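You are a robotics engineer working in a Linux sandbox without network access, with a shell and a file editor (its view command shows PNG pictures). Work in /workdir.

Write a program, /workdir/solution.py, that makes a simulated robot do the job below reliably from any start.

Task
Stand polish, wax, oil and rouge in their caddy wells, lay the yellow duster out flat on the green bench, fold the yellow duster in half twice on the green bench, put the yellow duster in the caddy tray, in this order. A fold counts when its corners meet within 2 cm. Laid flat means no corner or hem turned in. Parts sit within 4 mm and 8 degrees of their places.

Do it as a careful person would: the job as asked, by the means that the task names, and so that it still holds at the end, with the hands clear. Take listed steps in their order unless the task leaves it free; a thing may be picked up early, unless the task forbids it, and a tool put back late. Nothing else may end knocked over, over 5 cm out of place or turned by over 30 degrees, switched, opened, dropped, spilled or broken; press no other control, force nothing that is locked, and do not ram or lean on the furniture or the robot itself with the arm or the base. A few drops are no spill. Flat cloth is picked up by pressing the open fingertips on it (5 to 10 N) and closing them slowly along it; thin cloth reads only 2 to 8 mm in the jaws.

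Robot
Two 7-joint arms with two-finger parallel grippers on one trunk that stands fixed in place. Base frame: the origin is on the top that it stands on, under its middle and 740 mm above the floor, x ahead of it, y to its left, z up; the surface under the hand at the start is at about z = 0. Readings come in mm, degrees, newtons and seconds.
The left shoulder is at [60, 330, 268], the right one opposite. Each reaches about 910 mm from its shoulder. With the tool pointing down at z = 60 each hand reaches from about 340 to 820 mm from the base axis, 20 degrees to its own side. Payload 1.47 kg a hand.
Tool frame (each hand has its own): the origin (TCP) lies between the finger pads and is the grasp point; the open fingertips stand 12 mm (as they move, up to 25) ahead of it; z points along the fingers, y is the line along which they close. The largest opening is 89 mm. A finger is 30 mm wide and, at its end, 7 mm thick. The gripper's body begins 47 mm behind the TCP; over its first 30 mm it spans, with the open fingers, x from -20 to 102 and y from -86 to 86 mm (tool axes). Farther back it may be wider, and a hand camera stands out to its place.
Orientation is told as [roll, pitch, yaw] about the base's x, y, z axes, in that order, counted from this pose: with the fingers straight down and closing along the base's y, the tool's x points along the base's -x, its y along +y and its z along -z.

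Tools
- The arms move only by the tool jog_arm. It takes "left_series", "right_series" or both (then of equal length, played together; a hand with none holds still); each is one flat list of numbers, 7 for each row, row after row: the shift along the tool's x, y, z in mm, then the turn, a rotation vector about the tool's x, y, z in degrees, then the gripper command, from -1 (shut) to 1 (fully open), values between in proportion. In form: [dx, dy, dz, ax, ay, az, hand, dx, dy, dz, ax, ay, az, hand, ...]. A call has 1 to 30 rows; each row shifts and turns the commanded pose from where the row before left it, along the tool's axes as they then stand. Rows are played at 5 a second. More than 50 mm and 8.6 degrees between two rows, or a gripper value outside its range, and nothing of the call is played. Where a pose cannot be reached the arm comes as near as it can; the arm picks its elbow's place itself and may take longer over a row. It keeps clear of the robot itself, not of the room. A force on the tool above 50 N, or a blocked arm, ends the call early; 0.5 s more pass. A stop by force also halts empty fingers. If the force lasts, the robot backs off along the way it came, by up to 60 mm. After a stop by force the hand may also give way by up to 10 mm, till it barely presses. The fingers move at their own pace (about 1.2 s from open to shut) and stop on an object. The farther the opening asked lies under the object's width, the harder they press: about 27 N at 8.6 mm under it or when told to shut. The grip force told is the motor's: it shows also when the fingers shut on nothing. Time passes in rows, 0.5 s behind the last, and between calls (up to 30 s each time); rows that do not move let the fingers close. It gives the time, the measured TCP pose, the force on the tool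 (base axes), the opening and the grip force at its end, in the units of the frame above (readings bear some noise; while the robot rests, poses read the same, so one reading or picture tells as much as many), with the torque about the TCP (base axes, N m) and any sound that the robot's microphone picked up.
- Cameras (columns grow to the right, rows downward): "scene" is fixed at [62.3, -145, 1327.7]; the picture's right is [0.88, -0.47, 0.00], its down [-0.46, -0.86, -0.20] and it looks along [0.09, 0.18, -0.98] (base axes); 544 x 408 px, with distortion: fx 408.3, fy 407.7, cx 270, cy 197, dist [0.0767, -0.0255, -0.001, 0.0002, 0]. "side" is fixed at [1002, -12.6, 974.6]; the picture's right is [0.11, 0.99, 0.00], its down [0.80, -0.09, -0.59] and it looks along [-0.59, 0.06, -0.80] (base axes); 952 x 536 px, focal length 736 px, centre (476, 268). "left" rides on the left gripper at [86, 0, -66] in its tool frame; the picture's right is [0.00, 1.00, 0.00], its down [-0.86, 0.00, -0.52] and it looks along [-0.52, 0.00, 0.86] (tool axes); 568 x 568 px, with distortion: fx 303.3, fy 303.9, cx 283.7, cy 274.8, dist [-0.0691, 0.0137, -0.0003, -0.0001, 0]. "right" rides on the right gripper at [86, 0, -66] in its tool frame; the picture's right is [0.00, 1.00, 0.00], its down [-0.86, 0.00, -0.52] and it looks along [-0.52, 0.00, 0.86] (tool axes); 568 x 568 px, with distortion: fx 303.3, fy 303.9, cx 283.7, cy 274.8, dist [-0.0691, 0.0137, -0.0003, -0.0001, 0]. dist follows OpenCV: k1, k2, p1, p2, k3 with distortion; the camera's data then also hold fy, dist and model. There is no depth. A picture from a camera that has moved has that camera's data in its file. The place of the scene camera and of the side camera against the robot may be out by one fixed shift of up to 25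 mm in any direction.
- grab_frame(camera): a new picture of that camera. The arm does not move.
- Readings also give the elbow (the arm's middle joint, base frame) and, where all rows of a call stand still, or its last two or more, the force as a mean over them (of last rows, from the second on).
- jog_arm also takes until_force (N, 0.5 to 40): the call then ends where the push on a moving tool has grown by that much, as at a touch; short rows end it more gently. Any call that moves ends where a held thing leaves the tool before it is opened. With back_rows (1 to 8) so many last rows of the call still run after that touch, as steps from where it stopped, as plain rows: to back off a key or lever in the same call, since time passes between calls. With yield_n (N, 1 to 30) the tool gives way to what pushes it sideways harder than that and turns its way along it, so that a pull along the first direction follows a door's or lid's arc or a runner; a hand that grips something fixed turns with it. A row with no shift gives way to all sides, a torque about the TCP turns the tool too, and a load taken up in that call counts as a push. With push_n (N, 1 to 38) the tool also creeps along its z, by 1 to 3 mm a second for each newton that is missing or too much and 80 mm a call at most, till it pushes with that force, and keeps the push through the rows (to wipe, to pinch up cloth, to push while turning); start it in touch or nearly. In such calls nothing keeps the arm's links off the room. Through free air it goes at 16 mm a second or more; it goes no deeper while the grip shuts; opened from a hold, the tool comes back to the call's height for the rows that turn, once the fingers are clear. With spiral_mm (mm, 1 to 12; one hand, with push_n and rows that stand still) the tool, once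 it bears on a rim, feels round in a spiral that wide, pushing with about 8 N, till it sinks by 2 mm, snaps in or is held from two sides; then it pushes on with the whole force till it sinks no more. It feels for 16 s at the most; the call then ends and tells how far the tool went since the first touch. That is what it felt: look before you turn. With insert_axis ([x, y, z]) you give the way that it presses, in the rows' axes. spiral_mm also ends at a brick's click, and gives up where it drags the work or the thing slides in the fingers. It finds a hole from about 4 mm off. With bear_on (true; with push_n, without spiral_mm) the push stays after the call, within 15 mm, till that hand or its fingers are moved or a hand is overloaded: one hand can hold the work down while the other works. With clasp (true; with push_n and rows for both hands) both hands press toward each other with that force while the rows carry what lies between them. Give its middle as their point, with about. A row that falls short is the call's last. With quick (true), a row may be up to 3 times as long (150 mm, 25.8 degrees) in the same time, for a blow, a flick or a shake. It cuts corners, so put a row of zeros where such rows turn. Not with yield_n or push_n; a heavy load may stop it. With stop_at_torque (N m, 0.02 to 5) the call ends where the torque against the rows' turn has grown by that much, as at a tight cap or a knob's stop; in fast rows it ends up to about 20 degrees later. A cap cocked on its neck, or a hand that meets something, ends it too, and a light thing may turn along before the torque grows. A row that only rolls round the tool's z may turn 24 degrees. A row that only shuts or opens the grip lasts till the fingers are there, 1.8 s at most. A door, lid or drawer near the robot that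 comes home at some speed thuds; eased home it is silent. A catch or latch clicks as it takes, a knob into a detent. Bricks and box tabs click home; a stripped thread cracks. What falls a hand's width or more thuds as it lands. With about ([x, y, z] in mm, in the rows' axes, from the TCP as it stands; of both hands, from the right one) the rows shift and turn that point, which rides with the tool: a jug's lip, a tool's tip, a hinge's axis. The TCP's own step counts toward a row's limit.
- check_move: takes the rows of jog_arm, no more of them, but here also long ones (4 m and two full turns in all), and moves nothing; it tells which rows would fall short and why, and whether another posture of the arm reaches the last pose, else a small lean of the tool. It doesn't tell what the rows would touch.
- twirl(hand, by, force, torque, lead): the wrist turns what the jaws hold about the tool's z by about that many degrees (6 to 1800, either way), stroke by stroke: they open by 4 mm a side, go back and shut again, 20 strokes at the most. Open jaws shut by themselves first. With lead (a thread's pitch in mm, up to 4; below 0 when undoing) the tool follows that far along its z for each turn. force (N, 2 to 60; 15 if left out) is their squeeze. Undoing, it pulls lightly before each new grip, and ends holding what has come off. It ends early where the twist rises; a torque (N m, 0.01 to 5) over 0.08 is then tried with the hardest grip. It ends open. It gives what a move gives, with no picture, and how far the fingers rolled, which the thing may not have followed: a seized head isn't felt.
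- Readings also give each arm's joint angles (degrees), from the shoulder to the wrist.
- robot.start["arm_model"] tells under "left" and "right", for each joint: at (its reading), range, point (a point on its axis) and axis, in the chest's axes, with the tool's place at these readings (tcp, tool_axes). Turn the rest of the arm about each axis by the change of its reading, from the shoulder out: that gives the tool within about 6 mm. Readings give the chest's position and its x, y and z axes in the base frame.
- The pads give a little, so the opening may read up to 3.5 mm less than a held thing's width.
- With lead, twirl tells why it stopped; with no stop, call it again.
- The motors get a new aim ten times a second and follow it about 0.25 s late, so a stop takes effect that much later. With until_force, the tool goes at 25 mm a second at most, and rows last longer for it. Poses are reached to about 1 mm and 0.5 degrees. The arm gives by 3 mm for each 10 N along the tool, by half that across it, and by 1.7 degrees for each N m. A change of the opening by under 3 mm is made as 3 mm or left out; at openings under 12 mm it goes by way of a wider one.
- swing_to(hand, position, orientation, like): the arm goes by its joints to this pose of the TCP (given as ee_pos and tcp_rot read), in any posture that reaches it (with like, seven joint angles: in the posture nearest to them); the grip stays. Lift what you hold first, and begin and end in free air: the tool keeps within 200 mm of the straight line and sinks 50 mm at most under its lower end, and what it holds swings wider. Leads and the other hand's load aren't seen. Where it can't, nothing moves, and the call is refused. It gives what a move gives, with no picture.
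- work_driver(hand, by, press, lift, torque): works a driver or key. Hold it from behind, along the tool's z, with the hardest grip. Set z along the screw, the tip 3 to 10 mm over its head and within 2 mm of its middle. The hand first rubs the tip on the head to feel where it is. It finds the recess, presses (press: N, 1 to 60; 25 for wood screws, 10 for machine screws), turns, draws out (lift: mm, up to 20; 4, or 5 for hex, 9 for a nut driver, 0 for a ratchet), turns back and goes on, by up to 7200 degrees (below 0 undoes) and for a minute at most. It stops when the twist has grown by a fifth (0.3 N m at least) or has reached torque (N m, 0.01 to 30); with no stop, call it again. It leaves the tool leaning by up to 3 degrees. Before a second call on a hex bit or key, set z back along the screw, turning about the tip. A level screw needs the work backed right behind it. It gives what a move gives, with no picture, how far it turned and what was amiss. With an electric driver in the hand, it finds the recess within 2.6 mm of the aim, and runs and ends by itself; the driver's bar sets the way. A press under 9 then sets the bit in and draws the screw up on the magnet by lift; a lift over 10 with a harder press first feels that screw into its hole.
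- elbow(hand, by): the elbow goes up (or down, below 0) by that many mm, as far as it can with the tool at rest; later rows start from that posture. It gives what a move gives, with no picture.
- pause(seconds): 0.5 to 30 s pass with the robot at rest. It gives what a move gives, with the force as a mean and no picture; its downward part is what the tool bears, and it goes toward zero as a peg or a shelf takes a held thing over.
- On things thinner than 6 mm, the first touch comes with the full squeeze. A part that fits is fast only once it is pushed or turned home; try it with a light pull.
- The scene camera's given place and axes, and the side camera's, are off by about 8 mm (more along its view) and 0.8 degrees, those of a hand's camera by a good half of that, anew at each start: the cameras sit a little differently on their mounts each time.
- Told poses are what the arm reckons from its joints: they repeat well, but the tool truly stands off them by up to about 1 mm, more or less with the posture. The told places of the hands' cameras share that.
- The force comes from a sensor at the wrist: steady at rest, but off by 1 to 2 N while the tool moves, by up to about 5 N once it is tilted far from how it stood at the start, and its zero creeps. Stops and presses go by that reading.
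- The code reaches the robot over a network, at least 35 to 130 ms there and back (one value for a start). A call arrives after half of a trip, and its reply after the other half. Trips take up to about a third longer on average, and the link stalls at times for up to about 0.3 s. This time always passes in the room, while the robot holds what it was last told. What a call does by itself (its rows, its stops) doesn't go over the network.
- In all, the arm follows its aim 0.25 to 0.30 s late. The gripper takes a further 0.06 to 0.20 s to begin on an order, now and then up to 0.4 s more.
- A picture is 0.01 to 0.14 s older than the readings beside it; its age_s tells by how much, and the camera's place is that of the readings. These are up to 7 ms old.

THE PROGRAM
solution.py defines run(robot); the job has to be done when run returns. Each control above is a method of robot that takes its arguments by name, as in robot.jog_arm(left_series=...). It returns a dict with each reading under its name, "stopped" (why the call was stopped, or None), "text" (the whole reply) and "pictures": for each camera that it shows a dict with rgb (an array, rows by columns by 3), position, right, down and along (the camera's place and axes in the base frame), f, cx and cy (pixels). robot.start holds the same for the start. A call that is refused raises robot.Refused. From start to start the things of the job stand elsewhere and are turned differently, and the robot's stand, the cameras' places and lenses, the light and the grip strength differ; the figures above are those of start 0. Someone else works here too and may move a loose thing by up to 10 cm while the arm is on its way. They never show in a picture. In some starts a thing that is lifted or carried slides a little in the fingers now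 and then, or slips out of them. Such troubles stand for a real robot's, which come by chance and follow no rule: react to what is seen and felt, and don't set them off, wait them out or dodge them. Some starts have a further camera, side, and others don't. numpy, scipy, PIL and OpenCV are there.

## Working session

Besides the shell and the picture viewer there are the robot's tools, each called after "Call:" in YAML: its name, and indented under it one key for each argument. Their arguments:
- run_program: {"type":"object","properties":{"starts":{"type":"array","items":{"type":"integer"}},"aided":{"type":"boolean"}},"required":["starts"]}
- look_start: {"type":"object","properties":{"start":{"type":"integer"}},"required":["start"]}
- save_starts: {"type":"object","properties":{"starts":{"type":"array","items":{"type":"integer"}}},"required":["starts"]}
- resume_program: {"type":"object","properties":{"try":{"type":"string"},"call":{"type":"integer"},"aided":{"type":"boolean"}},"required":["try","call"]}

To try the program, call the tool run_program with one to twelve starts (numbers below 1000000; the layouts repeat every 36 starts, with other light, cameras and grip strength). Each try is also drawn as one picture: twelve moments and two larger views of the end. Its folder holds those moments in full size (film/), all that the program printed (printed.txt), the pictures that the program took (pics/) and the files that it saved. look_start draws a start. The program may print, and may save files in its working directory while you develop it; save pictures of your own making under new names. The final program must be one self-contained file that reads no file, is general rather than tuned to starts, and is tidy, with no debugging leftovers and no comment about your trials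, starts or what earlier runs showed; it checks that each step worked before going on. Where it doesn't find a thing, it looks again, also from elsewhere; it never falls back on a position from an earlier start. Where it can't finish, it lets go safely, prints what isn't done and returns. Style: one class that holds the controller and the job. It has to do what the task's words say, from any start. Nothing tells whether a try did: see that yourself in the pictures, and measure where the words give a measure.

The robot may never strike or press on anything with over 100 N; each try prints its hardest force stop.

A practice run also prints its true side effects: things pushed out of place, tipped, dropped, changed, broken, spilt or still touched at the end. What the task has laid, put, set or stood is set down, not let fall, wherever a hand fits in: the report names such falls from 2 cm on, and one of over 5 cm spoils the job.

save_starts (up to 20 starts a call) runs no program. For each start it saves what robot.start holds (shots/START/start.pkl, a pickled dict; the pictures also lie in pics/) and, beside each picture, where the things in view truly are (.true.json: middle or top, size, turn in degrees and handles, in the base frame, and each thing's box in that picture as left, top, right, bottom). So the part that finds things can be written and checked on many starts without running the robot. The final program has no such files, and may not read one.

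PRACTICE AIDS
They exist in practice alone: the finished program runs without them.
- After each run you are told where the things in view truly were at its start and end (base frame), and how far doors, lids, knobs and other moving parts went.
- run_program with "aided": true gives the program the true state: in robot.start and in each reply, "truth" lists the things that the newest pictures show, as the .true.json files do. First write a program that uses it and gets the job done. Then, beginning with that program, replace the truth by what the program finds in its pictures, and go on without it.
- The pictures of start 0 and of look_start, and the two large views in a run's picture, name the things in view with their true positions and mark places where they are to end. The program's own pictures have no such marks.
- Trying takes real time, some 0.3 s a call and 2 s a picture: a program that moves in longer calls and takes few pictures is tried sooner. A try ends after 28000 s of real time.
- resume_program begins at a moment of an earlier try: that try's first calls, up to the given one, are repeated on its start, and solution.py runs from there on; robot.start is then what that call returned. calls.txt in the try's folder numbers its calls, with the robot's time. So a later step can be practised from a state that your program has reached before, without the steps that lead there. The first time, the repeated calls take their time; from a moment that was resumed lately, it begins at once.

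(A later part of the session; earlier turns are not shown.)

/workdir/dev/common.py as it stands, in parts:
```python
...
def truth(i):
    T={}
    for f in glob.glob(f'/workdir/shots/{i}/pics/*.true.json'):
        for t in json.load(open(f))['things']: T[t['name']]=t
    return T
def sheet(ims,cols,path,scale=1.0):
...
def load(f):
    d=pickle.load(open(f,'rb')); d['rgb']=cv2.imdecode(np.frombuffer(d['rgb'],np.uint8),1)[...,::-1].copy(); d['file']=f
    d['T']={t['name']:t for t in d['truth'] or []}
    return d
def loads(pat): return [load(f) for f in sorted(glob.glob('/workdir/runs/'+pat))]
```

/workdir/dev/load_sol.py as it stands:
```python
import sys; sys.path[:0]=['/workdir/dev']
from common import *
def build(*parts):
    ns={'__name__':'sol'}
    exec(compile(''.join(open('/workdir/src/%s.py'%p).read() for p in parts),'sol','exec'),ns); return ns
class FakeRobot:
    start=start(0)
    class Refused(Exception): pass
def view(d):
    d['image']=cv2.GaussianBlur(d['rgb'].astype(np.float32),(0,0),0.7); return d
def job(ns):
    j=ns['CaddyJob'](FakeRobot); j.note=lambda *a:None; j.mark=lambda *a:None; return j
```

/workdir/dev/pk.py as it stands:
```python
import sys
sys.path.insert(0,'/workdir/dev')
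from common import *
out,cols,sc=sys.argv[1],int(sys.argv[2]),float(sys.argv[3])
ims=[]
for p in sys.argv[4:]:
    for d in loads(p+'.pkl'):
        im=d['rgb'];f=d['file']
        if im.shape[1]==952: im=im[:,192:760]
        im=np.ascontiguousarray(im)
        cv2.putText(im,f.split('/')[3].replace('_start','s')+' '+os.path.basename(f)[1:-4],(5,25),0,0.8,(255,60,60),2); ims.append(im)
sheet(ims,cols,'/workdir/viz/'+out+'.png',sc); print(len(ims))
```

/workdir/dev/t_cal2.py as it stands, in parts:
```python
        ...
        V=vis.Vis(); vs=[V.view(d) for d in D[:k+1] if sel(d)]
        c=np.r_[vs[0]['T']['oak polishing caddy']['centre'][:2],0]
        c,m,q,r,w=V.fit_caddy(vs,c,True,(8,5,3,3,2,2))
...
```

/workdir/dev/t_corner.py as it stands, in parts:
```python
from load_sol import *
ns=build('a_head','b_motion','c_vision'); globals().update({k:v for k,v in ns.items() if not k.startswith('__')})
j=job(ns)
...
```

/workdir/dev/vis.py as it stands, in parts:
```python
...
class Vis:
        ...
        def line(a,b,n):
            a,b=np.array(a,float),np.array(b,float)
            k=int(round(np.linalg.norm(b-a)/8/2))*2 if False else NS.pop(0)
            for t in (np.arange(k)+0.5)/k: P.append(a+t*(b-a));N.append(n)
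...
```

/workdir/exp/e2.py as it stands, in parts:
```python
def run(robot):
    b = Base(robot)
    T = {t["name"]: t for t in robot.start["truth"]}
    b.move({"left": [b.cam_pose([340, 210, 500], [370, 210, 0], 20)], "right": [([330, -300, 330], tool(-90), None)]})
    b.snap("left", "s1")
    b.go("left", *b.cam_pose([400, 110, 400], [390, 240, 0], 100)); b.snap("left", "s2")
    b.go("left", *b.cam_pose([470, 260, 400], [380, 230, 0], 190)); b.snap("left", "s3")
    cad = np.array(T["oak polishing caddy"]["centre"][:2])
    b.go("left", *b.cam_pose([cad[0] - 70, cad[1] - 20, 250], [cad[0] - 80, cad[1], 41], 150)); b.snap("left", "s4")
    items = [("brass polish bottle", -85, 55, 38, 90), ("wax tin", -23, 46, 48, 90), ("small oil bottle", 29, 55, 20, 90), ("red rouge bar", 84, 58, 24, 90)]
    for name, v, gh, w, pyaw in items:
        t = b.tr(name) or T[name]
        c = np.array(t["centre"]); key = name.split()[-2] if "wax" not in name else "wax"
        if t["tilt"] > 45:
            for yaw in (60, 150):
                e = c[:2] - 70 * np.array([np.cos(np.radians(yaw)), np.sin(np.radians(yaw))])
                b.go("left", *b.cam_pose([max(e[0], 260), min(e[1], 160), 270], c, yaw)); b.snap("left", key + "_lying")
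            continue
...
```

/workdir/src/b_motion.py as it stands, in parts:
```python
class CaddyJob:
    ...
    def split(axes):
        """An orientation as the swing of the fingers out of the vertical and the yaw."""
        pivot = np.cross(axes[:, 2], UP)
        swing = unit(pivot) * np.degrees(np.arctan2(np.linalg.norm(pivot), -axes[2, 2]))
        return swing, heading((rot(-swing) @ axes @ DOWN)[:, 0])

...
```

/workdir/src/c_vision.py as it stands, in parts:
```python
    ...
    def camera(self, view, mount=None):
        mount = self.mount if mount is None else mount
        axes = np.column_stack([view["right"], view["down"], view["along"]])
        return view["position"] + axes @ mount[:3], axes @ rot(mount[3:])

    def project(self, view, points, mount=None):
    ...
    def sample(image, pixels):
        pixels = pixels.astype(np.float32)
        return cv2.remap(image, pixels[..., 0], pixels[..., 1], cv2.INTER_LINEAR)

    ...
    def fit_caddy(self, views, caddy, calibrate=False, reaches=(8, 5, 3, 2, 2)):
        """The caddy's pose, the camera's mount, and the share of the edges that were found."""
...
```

View /workdir/viz/a.png

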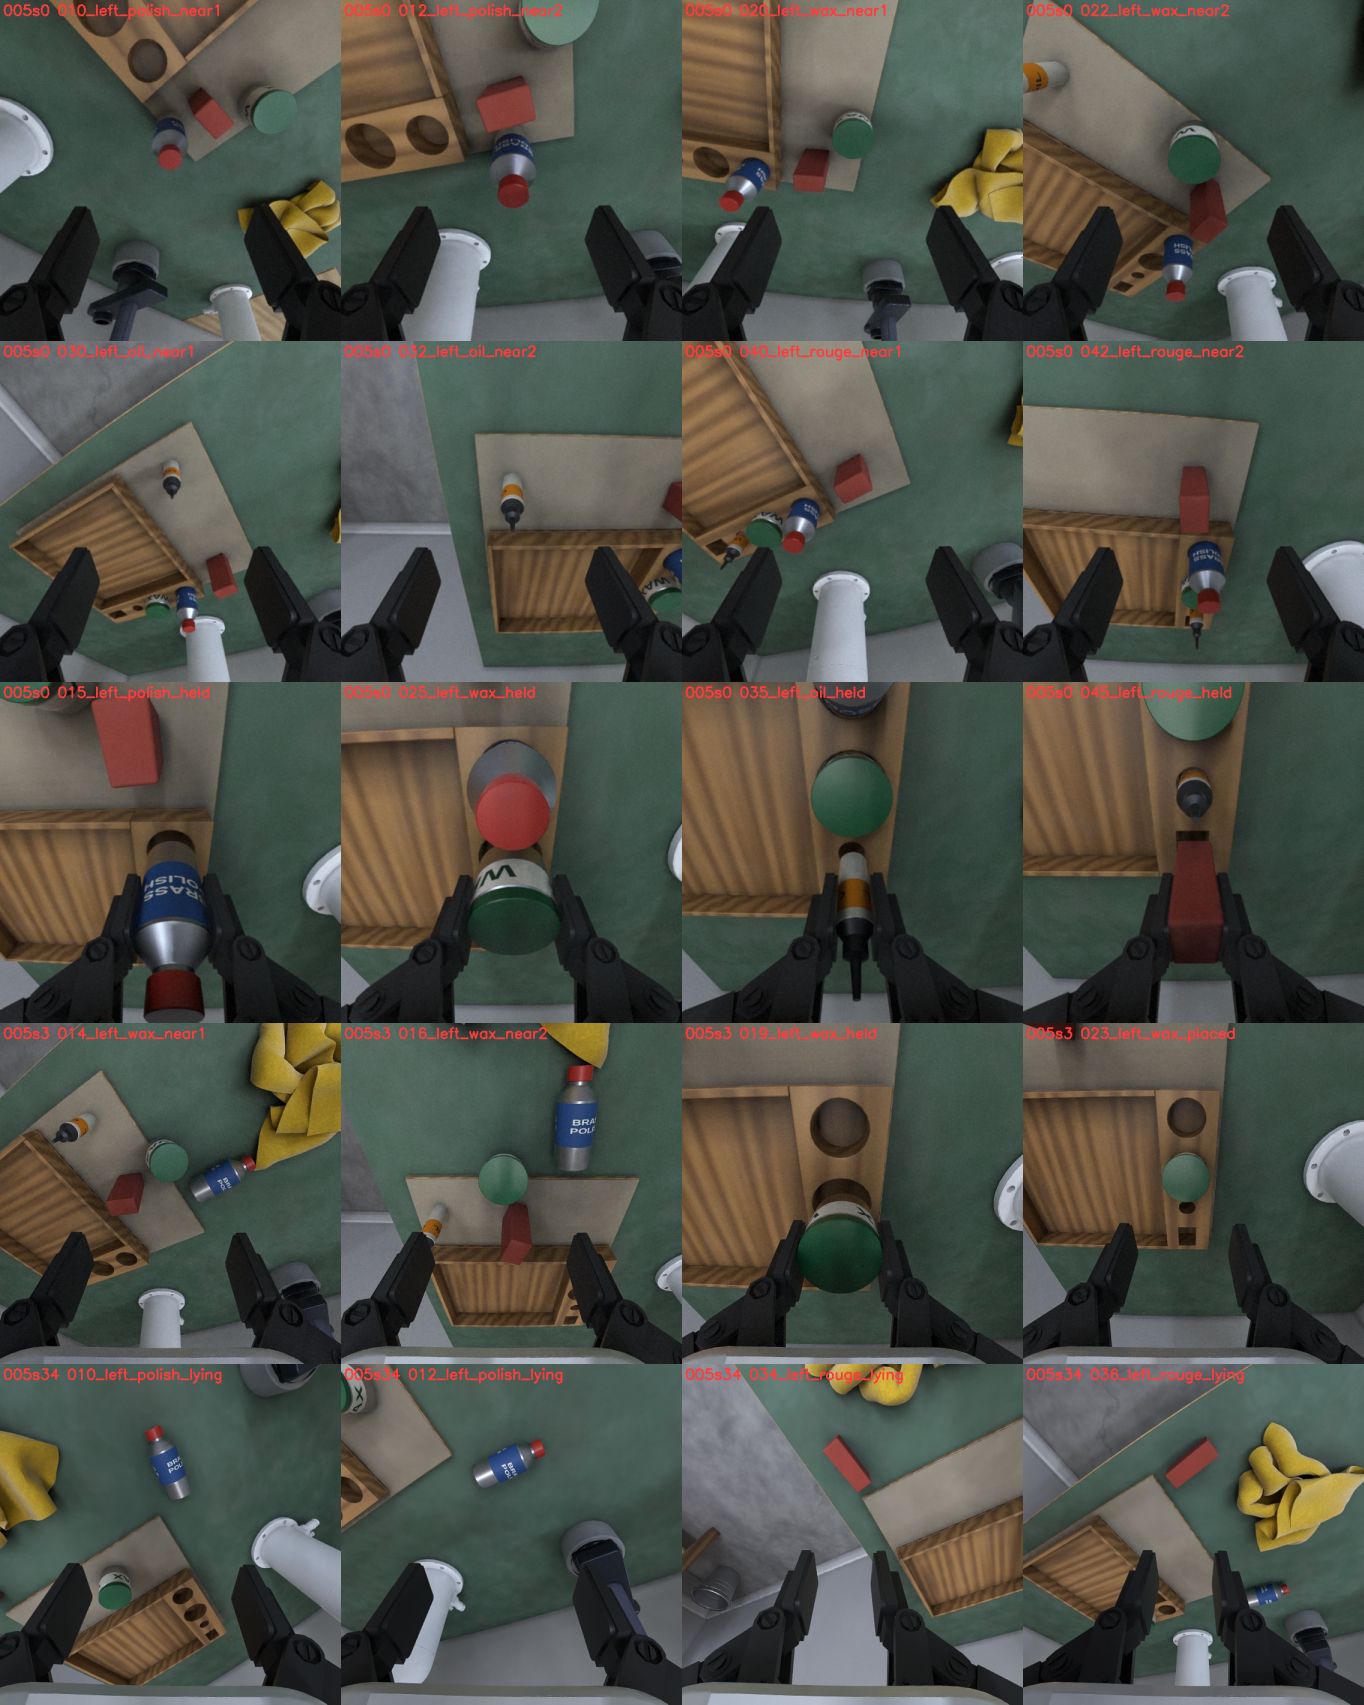

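```bash
cd /workdir; cat > dev/t_prof.py <<'EOF'
import sys; sys.path[:0]=['/workdir/dev']
from load_sol import *
ns=build('a_head','b_motion','c_vision'); j=job(ns)
FULL={'polish':'brass polish bottle','wax':'wax tin','oil':'small oil bottle','rouge':'red rouge bar'}
M={}
for r in sorted(glob.glob('/workdir/runs/005_start*')):
    s=int(r.split('start')[1]); vs=[view(d) for d in loads('005_start%d/p*_left_s[1234].pkl'%s)]
    cad=np.r_[truth(s)['oak polishing caddy']['centre'][:2],0.]; j.mount=np.zeros(6)
    c,m,q=j.fit_caddy(vs,cad,True); M[s]=m; print(s,(c-cad).round(1),m.round(2),round(q,2))
pickle.dump(M,open('/workdir/dev/m005.pkl','wb'))
ims=[]
for key in ('polish','wax','oil'):
  n=0
  for s in (0,4,19,34,3):
    for d in loads('005_start%d/p*_left_%s_[nh]e[al][rd]*.pkl'%(s,key)):
        if 'near1' in d['tag'] or n>=6: continue
        t=d['T'].get(FULL[key]); 
        if not t or t['tilt']>3: continue
        n+=1; view(d); j.mount=M[s]; c=np.array(t['centre'])-[0,0,t['size'][2]/2]; eye,_=j.camera(d)
        u=ns['unit']((eye-c)*[1,1,0]); w=np.cross([0,0,1],u); r=t['size'][0]/2
        hs=np.arange(100,-5,-0.2); a=np.arange(-28,28,0.2)
        P=c+hs[:,None,None]*np.array([0,0,1.])+a[None,:,None]*w+np.sqrt(np.maximum(r*r-a*a,0))[None,:,None]*u*(1 if n%2 else 0)
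        im=np.ascontiguousarray(j.sample(d['rgb'],j.project(d,P)))
        for h in range(0,101,10): cv2.line(im,(0,int((100-h)*5)),(14,int((100-h)*5)),(255,255,0),1); cv2.putText(im,str(h),(16,int((100-h)*5)+4),0,0.4,(255,255,0),1)
        for x in range(-25,26,5): cv2.line(im,(int((x+28)*5),515),(int((x+28)*5),525),(255,255,0),1)
        ims.append(im)
sheet(ims,6,'/workdir/viz/a.png')
EOF
python3 dev/t_prof.py; grep -h -E "held|grip|stopped in" runs/005_start*/log.txt | cut -c1-150 | grep -v grip | head -30
```

```text
0 [-1.2 -0.4  0.2] [-2.23  0.03  6.7  -0.28  0.54 -0.05] 0.86
1 [-0.2 -0.1 -0.1] [-4.66  4.46  4.77 -0.05  0.04  0.45] 0.87
19 [-0.9 -0.4  0. ] [-4.43  0.05 -0.5  -0.01 -0.4  -0.41] 0.89
29 [-0.4  0.8  0. ] [ 2.56  2.73 -3.5   0.    0.19 -0.12] 0.89
3 [ 0.9 -0.6  0.1] [ 5.85 -5.8  -3.92 -0.45  0.72 -0.55] 0.88
34 [ 1.5 -1.8 -0.2] [ 6.69 -0.08  3.1  -0.48 -0.18 -0.41] 0.89
4 [ 0.9 -0.5 -2. ] [ 3.04  1.89  2.17  0.32 -0.98  1.99] 0.68
7 [-0.2  1.1 -0. ] [ 1.52  8.07  0.43 -0.03  0.24  0.02] 0.88
[7 11s 15r] STOPPED stopped in row 6 (left hand): the arm was blocked (upper arm on something outside); the commanded pose is now the measured one
[15 25s 38r] polish held {'name': 'brass polish bottle', 'centre': [290.0, 267.0, 101.0], 'size': [38.0, 38.0, 95.0], 'yaw': -8.0, 'tilt': 1, 'foot_to
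[16 27s 42r] polish down [289.6 265.4  69.8] foot 14.799999999999997 [0.  0.4 1. ] stopped in row 10 (left hand): the force on the tool changed by as 
[25 43s 67r] wax held {'name': 'wax tin', 'centre': [290.0, 329.0, 78.0], 'size': [48.0, 48.0, 50.0], 'yaw': -120.0, 'tilt': 0, 'foot_top_z': [53.0, 1
[26 45s 73r] wax down [290.7 327.9  64.3] foot 18.299999999999997 [-0.3  0.1  0.9] stopped in row 10 (left hand): the force on the tool changed by as 
[35 61s 103r] oil held {'name': 'small oil bottle', 'centre': [290.0, 380.0, 98.0], 'size': [20.0, 20.0, 88.0], 'yaw': 90.0, 'tilt': 0, 'foot_top_z': 
[36 64s 109r] oil down [289.7 380.2  68.4] foot 13.400000000000006 [0.1 0.1 1.1] stopped in row 10 (left hand): the force on the tool changed by as mu
[45 79s 136r] rouge held {'name': 'red rouge bar', 'centre': [290.0, 435.0, 89.0], 'size': [36.0, 24.0, 70.0], 'yaw': 90.0, 'tilt': 0, 'foot_top_z': [
[46 82s 141r] rouge down [290.4 435.4  71.8] foot 13.799999999999997 [-0.5  0.3  1. ] stopped in row 10 (left hand): the force on the tool changed by 
[7 13s 16r] STOPPED stopped in row 6 (left hand): the arm was blocked (upper arm on something outside); the commanded pose is now the measured one
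[19 31s 47r] wax held {'name': 'wax tin', 'centre': [291.0, 328.0, 78.0], 'size': [48.0, 48.0, 50.0], 'yaw': -56.0, 'tilt': 0, 'foot_top_z': [53.0, 10
[20 33s 52r] wax down [290.2 328.3  64.4] foot 18.400000000000006 [-0.6  0.2  1.6] stopped in row 9 (left hand): the force on the tool changed by as m
[29 48s 77r] oil held {'name': 'small oil bottle', 'centre': [290.0, 380.0, 97.0], 'size': [20.0, 20.0, 88.0], 'yaw': 90.0, 'tilt': 1, 'foot_top_z': [
[30 51s 82r] oil down [291.1 380.2  68.7] foot 13.700000000000003 [0.7 0.3 1.1] stopped in row 9 (left hand): the force on the tool changed by as much
[39 67s 111r] rouge held {'name': 'red rouge bar', 'centre': [289.0, 436.0, 87.0], 'size': [36.0, 24.0, 70.0], 'yaw': 90.0, 'tilt': 0, 'foot_top_z': [
[40 68s 114r] rouge down [289.8 435.2  99.1] foot 41.099999999999994 [-0.7 -0.1  0.8] stopped in row 4 (left hand): the force on the tool changed by a
[41 74s 126r] STOPPED stopped in row 3 (left hand): it sank and bears again, or is held from two sides; the commanded pose is now the measured one
[41 74s 126r] rouge spiral [291.8 434.8  72.2] foot 14.200000000000003 [0.1 0.5 1. ] stopped in row 3 (left hand): it sank and bears again, or is held
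[8 18s 23r] STOPPED stopped in row 6 (left hand): the arm was blocked (forearm on something outside); the commanded pose is now the measured one
[20 36s 53r] wax held {'name': 'wax tin', 'centre': [289.0, 328.0, 77.0], 'size': [48.0, 48.0, 50.0], 'yaw': -66.0, 'tilt': 0, 'foot_top_z': [52.0, 10
[21 39s 58r] wax down [290.8 327.7  64.1] foot 18.099999999999994 [-1.1  0.2  1.4] stopped in row 9 (left hand): the force on the tool changed by as m
[30 56s 89r] oil held {'name': 'small oil bottle', 'centre': [291.0, 380.0, 97.0], 'size': [20.0, 20.0, 88.0], 'yaw': 80.0, 'tilt': 0, 'foot_top_z': [
[31 58s 94r] oil down [290.4 380.1  68.8] foot 13.799999999999997 [0.  0.1 0.4] stopped in row 9 (left hand): the force on the tool changed by as much
[40 75s 122r] rouge held {'name': 'red rouge bar', 'centre': [291.0, 436.0, 88.0], 'size': [36.0, 24.0, 70.0], 'yaw': 90.0, 'tilt': 0, 'foot_top_z': [
[41 78s 126r] rouge down [290.6 434.7  71.7] foot 13.700000000000003 [-0.5  0.4  0.8] stopped in row 9 (left hand): the force on the tool changed by a
[7 12s 16r] STOPPED stopped in row 6 (left hand): the arm was blocked (upper arm on something outside); the commanded pose is now the measured one
[19 29s 45r] wax held {'name': 'wax tin', 'centre': [289.0, 328.0, 76.0], 'size': [48.0, 48.0, 50.0], 'yaw': -89.0, 'tilt': 23, 'foot_top_z': [43.0, 1
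[20 31s 47r] wax down [290.8 328.3  83.9] foot 37.900000000000006 [ 0.8 -0.3 -0.1] stopped in row 5 (left hand): the force on the tool changed by as m
[21 43s 72r] STOPPED stopped in row 3 (left hand): it sank and bears again, or is held from two sides; the commanded pose is now the measured one
[21 43s 72r] wax spiral [290.6 325.4  74.6] foot 28.599999999999994 [0.  0.  0.7] stopped in row 3 (left hand): it sank and bears again, or is held fr
```

View /workdir/viz/a.png

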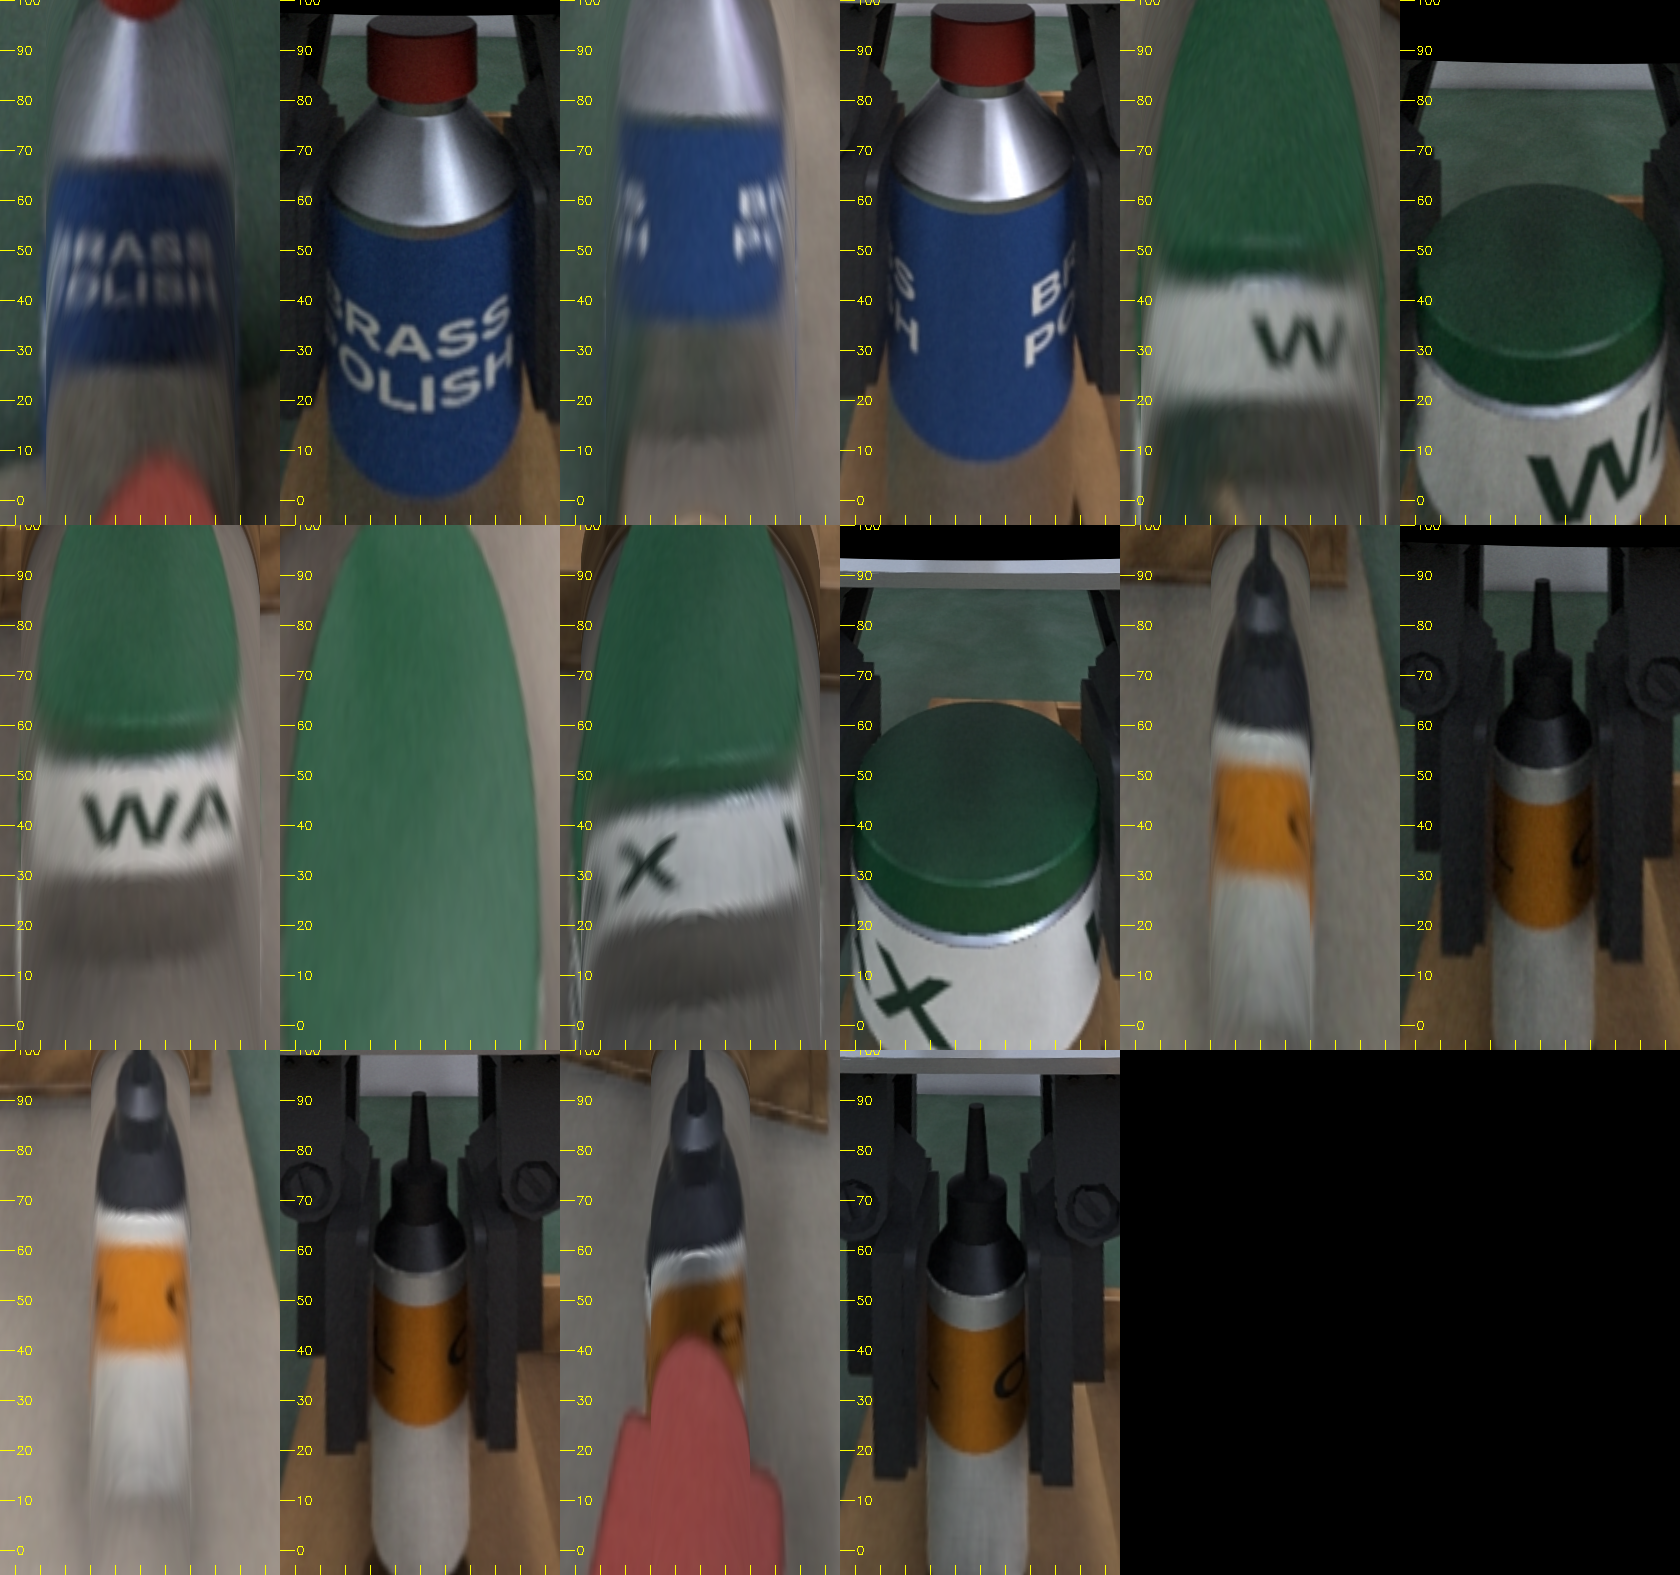

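```bash
cd /workdir; cat > dev/t_col.py <<'EOF'
import sys; sys.path[:0]=['/workdir/dev']
from load_sol import *
ns=build('a_head','b_motion','c_vision'); j=job(ns); M=pickle.load(open('/workdir/dev/m005.pkl','rb'))
ds=[]
for s in (0,1,3,7,19,29,34):
    for d in loads('005_start%d/p*_left_s[123].pkl'%s): d['mount']=M[s]; d['s']=s; ds.append(d)
for r in sorted(glob.glob('/workdir/runs/016_start*')):
    s=int(r.split('start')[1]); m=loads('016_start%d/p0[01]*_left_look.pkl'%s)[0]['mount']
    for d in loads('016_start%d/p*_left_survey.pkl'%s): d['mount']=m; d['s']=s; ds.append(d)
pickle.dump(ds,open('/tmp/ds.pkl','wb'))
S={}
for d in ds:
    view(d); j.mount=d['mount']; T=truth(d['s']); eye,_=j.camera(d)
    im=d['image'][:340].reshape(-1,3); g=im[(im[:,1]>1.15*im[:,0])&(im[:,1]>im[:,2])]; bench=np.median(g,0)
    def add(k,P):
        px=j.project(d,np.array([[P]],float))
        if 5<px[0,0,0]<560 and 5<px[0,0,1]<335: S.setdefault(k,[]).append(j.sample(d['image'],px)[0,0]/bench*[60,88,76])
    S.setdefault('benchraw',[]).append(bench)
    def side(n,h,r):
        t=T[n]; c=np.array(t['centre'])-[0,0,t['size'][2]/2]; u=ns['unit']((eye-c)*[1,1,0]); 
        return c+u*r+[0,0,h] if t['tilt']<3 and (r==0 or np.linalg.norm((eye-c)[:2])>0.3*eye[2]) else [0,0,900]
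    add('lid',side('wax tin',50,0)); add('blue',side('brass polish bottle',60,19)); add('cap',side('brass polish bottle',95,0)); add('orange',side('small oil bottle',41,10))
    add('black',side('small oil bottle',64,0)); add('white',side('wax tin',39,24)); add('rouge',T['red rouge bar']['centre']); add('board',[520,215,9]); add('woodtop',[270,385,41]); add('tray',[430,351,14]); add('rim',[430,242,41]);add('wellfloor',[291,328,14]); add('cloth',T['yellow duster']['centre'])
    add('bench',[570,300,0]); add('bench',[200,200,0])
for k,v in S.items():
    v=np.array(v); R,G,B=v.T; q=lambda x:np.percentile(x,[3,20,50,80,97]).round(2).tolist()
    print('%-9s'%k,len(v),'G',q(G.round()),'R/G',q(R/G),'B/G',q(B/G), 'G-R' ,q((G-R).round()) if k in('lid','bench') else '')
EOF
python3 dev/t_col.py | sed -E 's/([0-9]\.[0-9]{2})[0-9]+/\1/g'; python3 dev/pk.py a 4 0.8 '005_start4/p*_left_s[1234]'
```

```text
benchraw  57 G [76.0, 82.2, 89.0, 98.0, 106.6] R/G [0.76, 0.77, 0.78, 0.8, 0.83] B/G [0.84, 0.87, 0.89, 0.92, 0.95] G-R 
lid       51 G [96.0, 101.0, 117.0, 132.0, 137.0] R/G [0.56, 0.58, 0.61, 0.71, 0.72] B/G [0.78, 0.79, 0.85, 0.87, 0.9] G-R [36.5, 38.0, 41.0, 46.0, 50.5]
cap       39 G [47.0, 51.6, 61.0, 71.4, 83.72] R/G [1.7, 1.95, 2.38, 2.62, 2.78] B/G [0.87, 0.9, 0.92, 0.95, 0.96] G-R 
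orange    50 G [34.41, 48.0, 53.0, 59.2, 69.65] R/G [1.29, 1.37, 1.41, 1.5, 1.58] B/G [0.26, 0.34, 0.43, 0.48, 0.58] G-R 
black     57 G [31.36, 41.2, 48.0, 55.0, 67.92] R/G [0.83, 0.84, 0.85, 0.86, 0.89] B/G [0.96, 1.0, 1.02, 1.04, 1.06] G-R 
rouge     55 G [27.24, 36.6, 64.0, 69.0, 74.52] R/G [1.73, 1.81, 1.84, 1.99, 2.25] B/G [0.77, 0.84, 0.88, 0.89, 0.9] G-R 
board     57 G [91.72, 98.0, 102.0, 106.0, 113.0] R/G [0.92, 0.93, 0.94, 0.95, 0.96] B/G [0.85, 0.86, 0.87, 0.87, 0.88] G-R 
woodtop   57 G [102.0, 106.0, 110.0, 113.0, 118.0] R/G [1.09, 1.11, 1.13, 1.14, 1.16] B/G [0.63, 0.64, 0.65, 0.66, 0.67] G-R 
tray      57 G [104.0, 107.0, 110.0, 126.8, 134.32] R/G [1.05, 1.08, 1.1, 1.13, 1.15] B/G [0.67, 0.68, 0.7, 0.72, 0.74] G-R 
rim       57 G [103.36, 111.2, 118.0, 129.8, 142.32] R/G [1.03, 1.05, 1.07, 1.1, 1.11] B/G [0.71, 0.73, 0.75, 0.77, 0.78] G-R 
wellfloor 57 G [45.68, 49.2, 56.0, 59.8, 64.0] R/G [1.05, 1.07, 1.1, 1.13, 1.19] B/G [0.71, 0.73, 0.76, 0.79, 0.82] G-R 
cloth     38 G [65.54, 128.0, 142.0, 153.4, 171.67] R/G [0.99, 1.01, 1.03, 1.05, 1.14] B/G [0.26, 0.32, 0.38, 0.49, 0.58] G-R 
bench     95 G [63.1, 82.0, 86.0, 94.2, 97.18] R/G [0.65, 0.66, 0.68, 0.69, 0.7] B/G [0.85, 0.85, 0.86, 0.87, 0.88] G-R [19.82, 25.0, 28.0, 31.0, 33.0]
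blue      22 G [25.52, 32.0, 36.0, 50.8, 78.03] R/G [0.53, 0.56, 0.59, 0.66, 0.73] B/G [1.33, 1.46, 1.57, 1.63, 1.72] G-R 
white     17 G [68.48, 73.6, 84.0, 94.2, 100.56] R/G [0.84, 0.89, 0.9, 0.91, 0.93] B/G [0.83, 0.85, 0.86, 0.87, 0.89] G-R 
4
```

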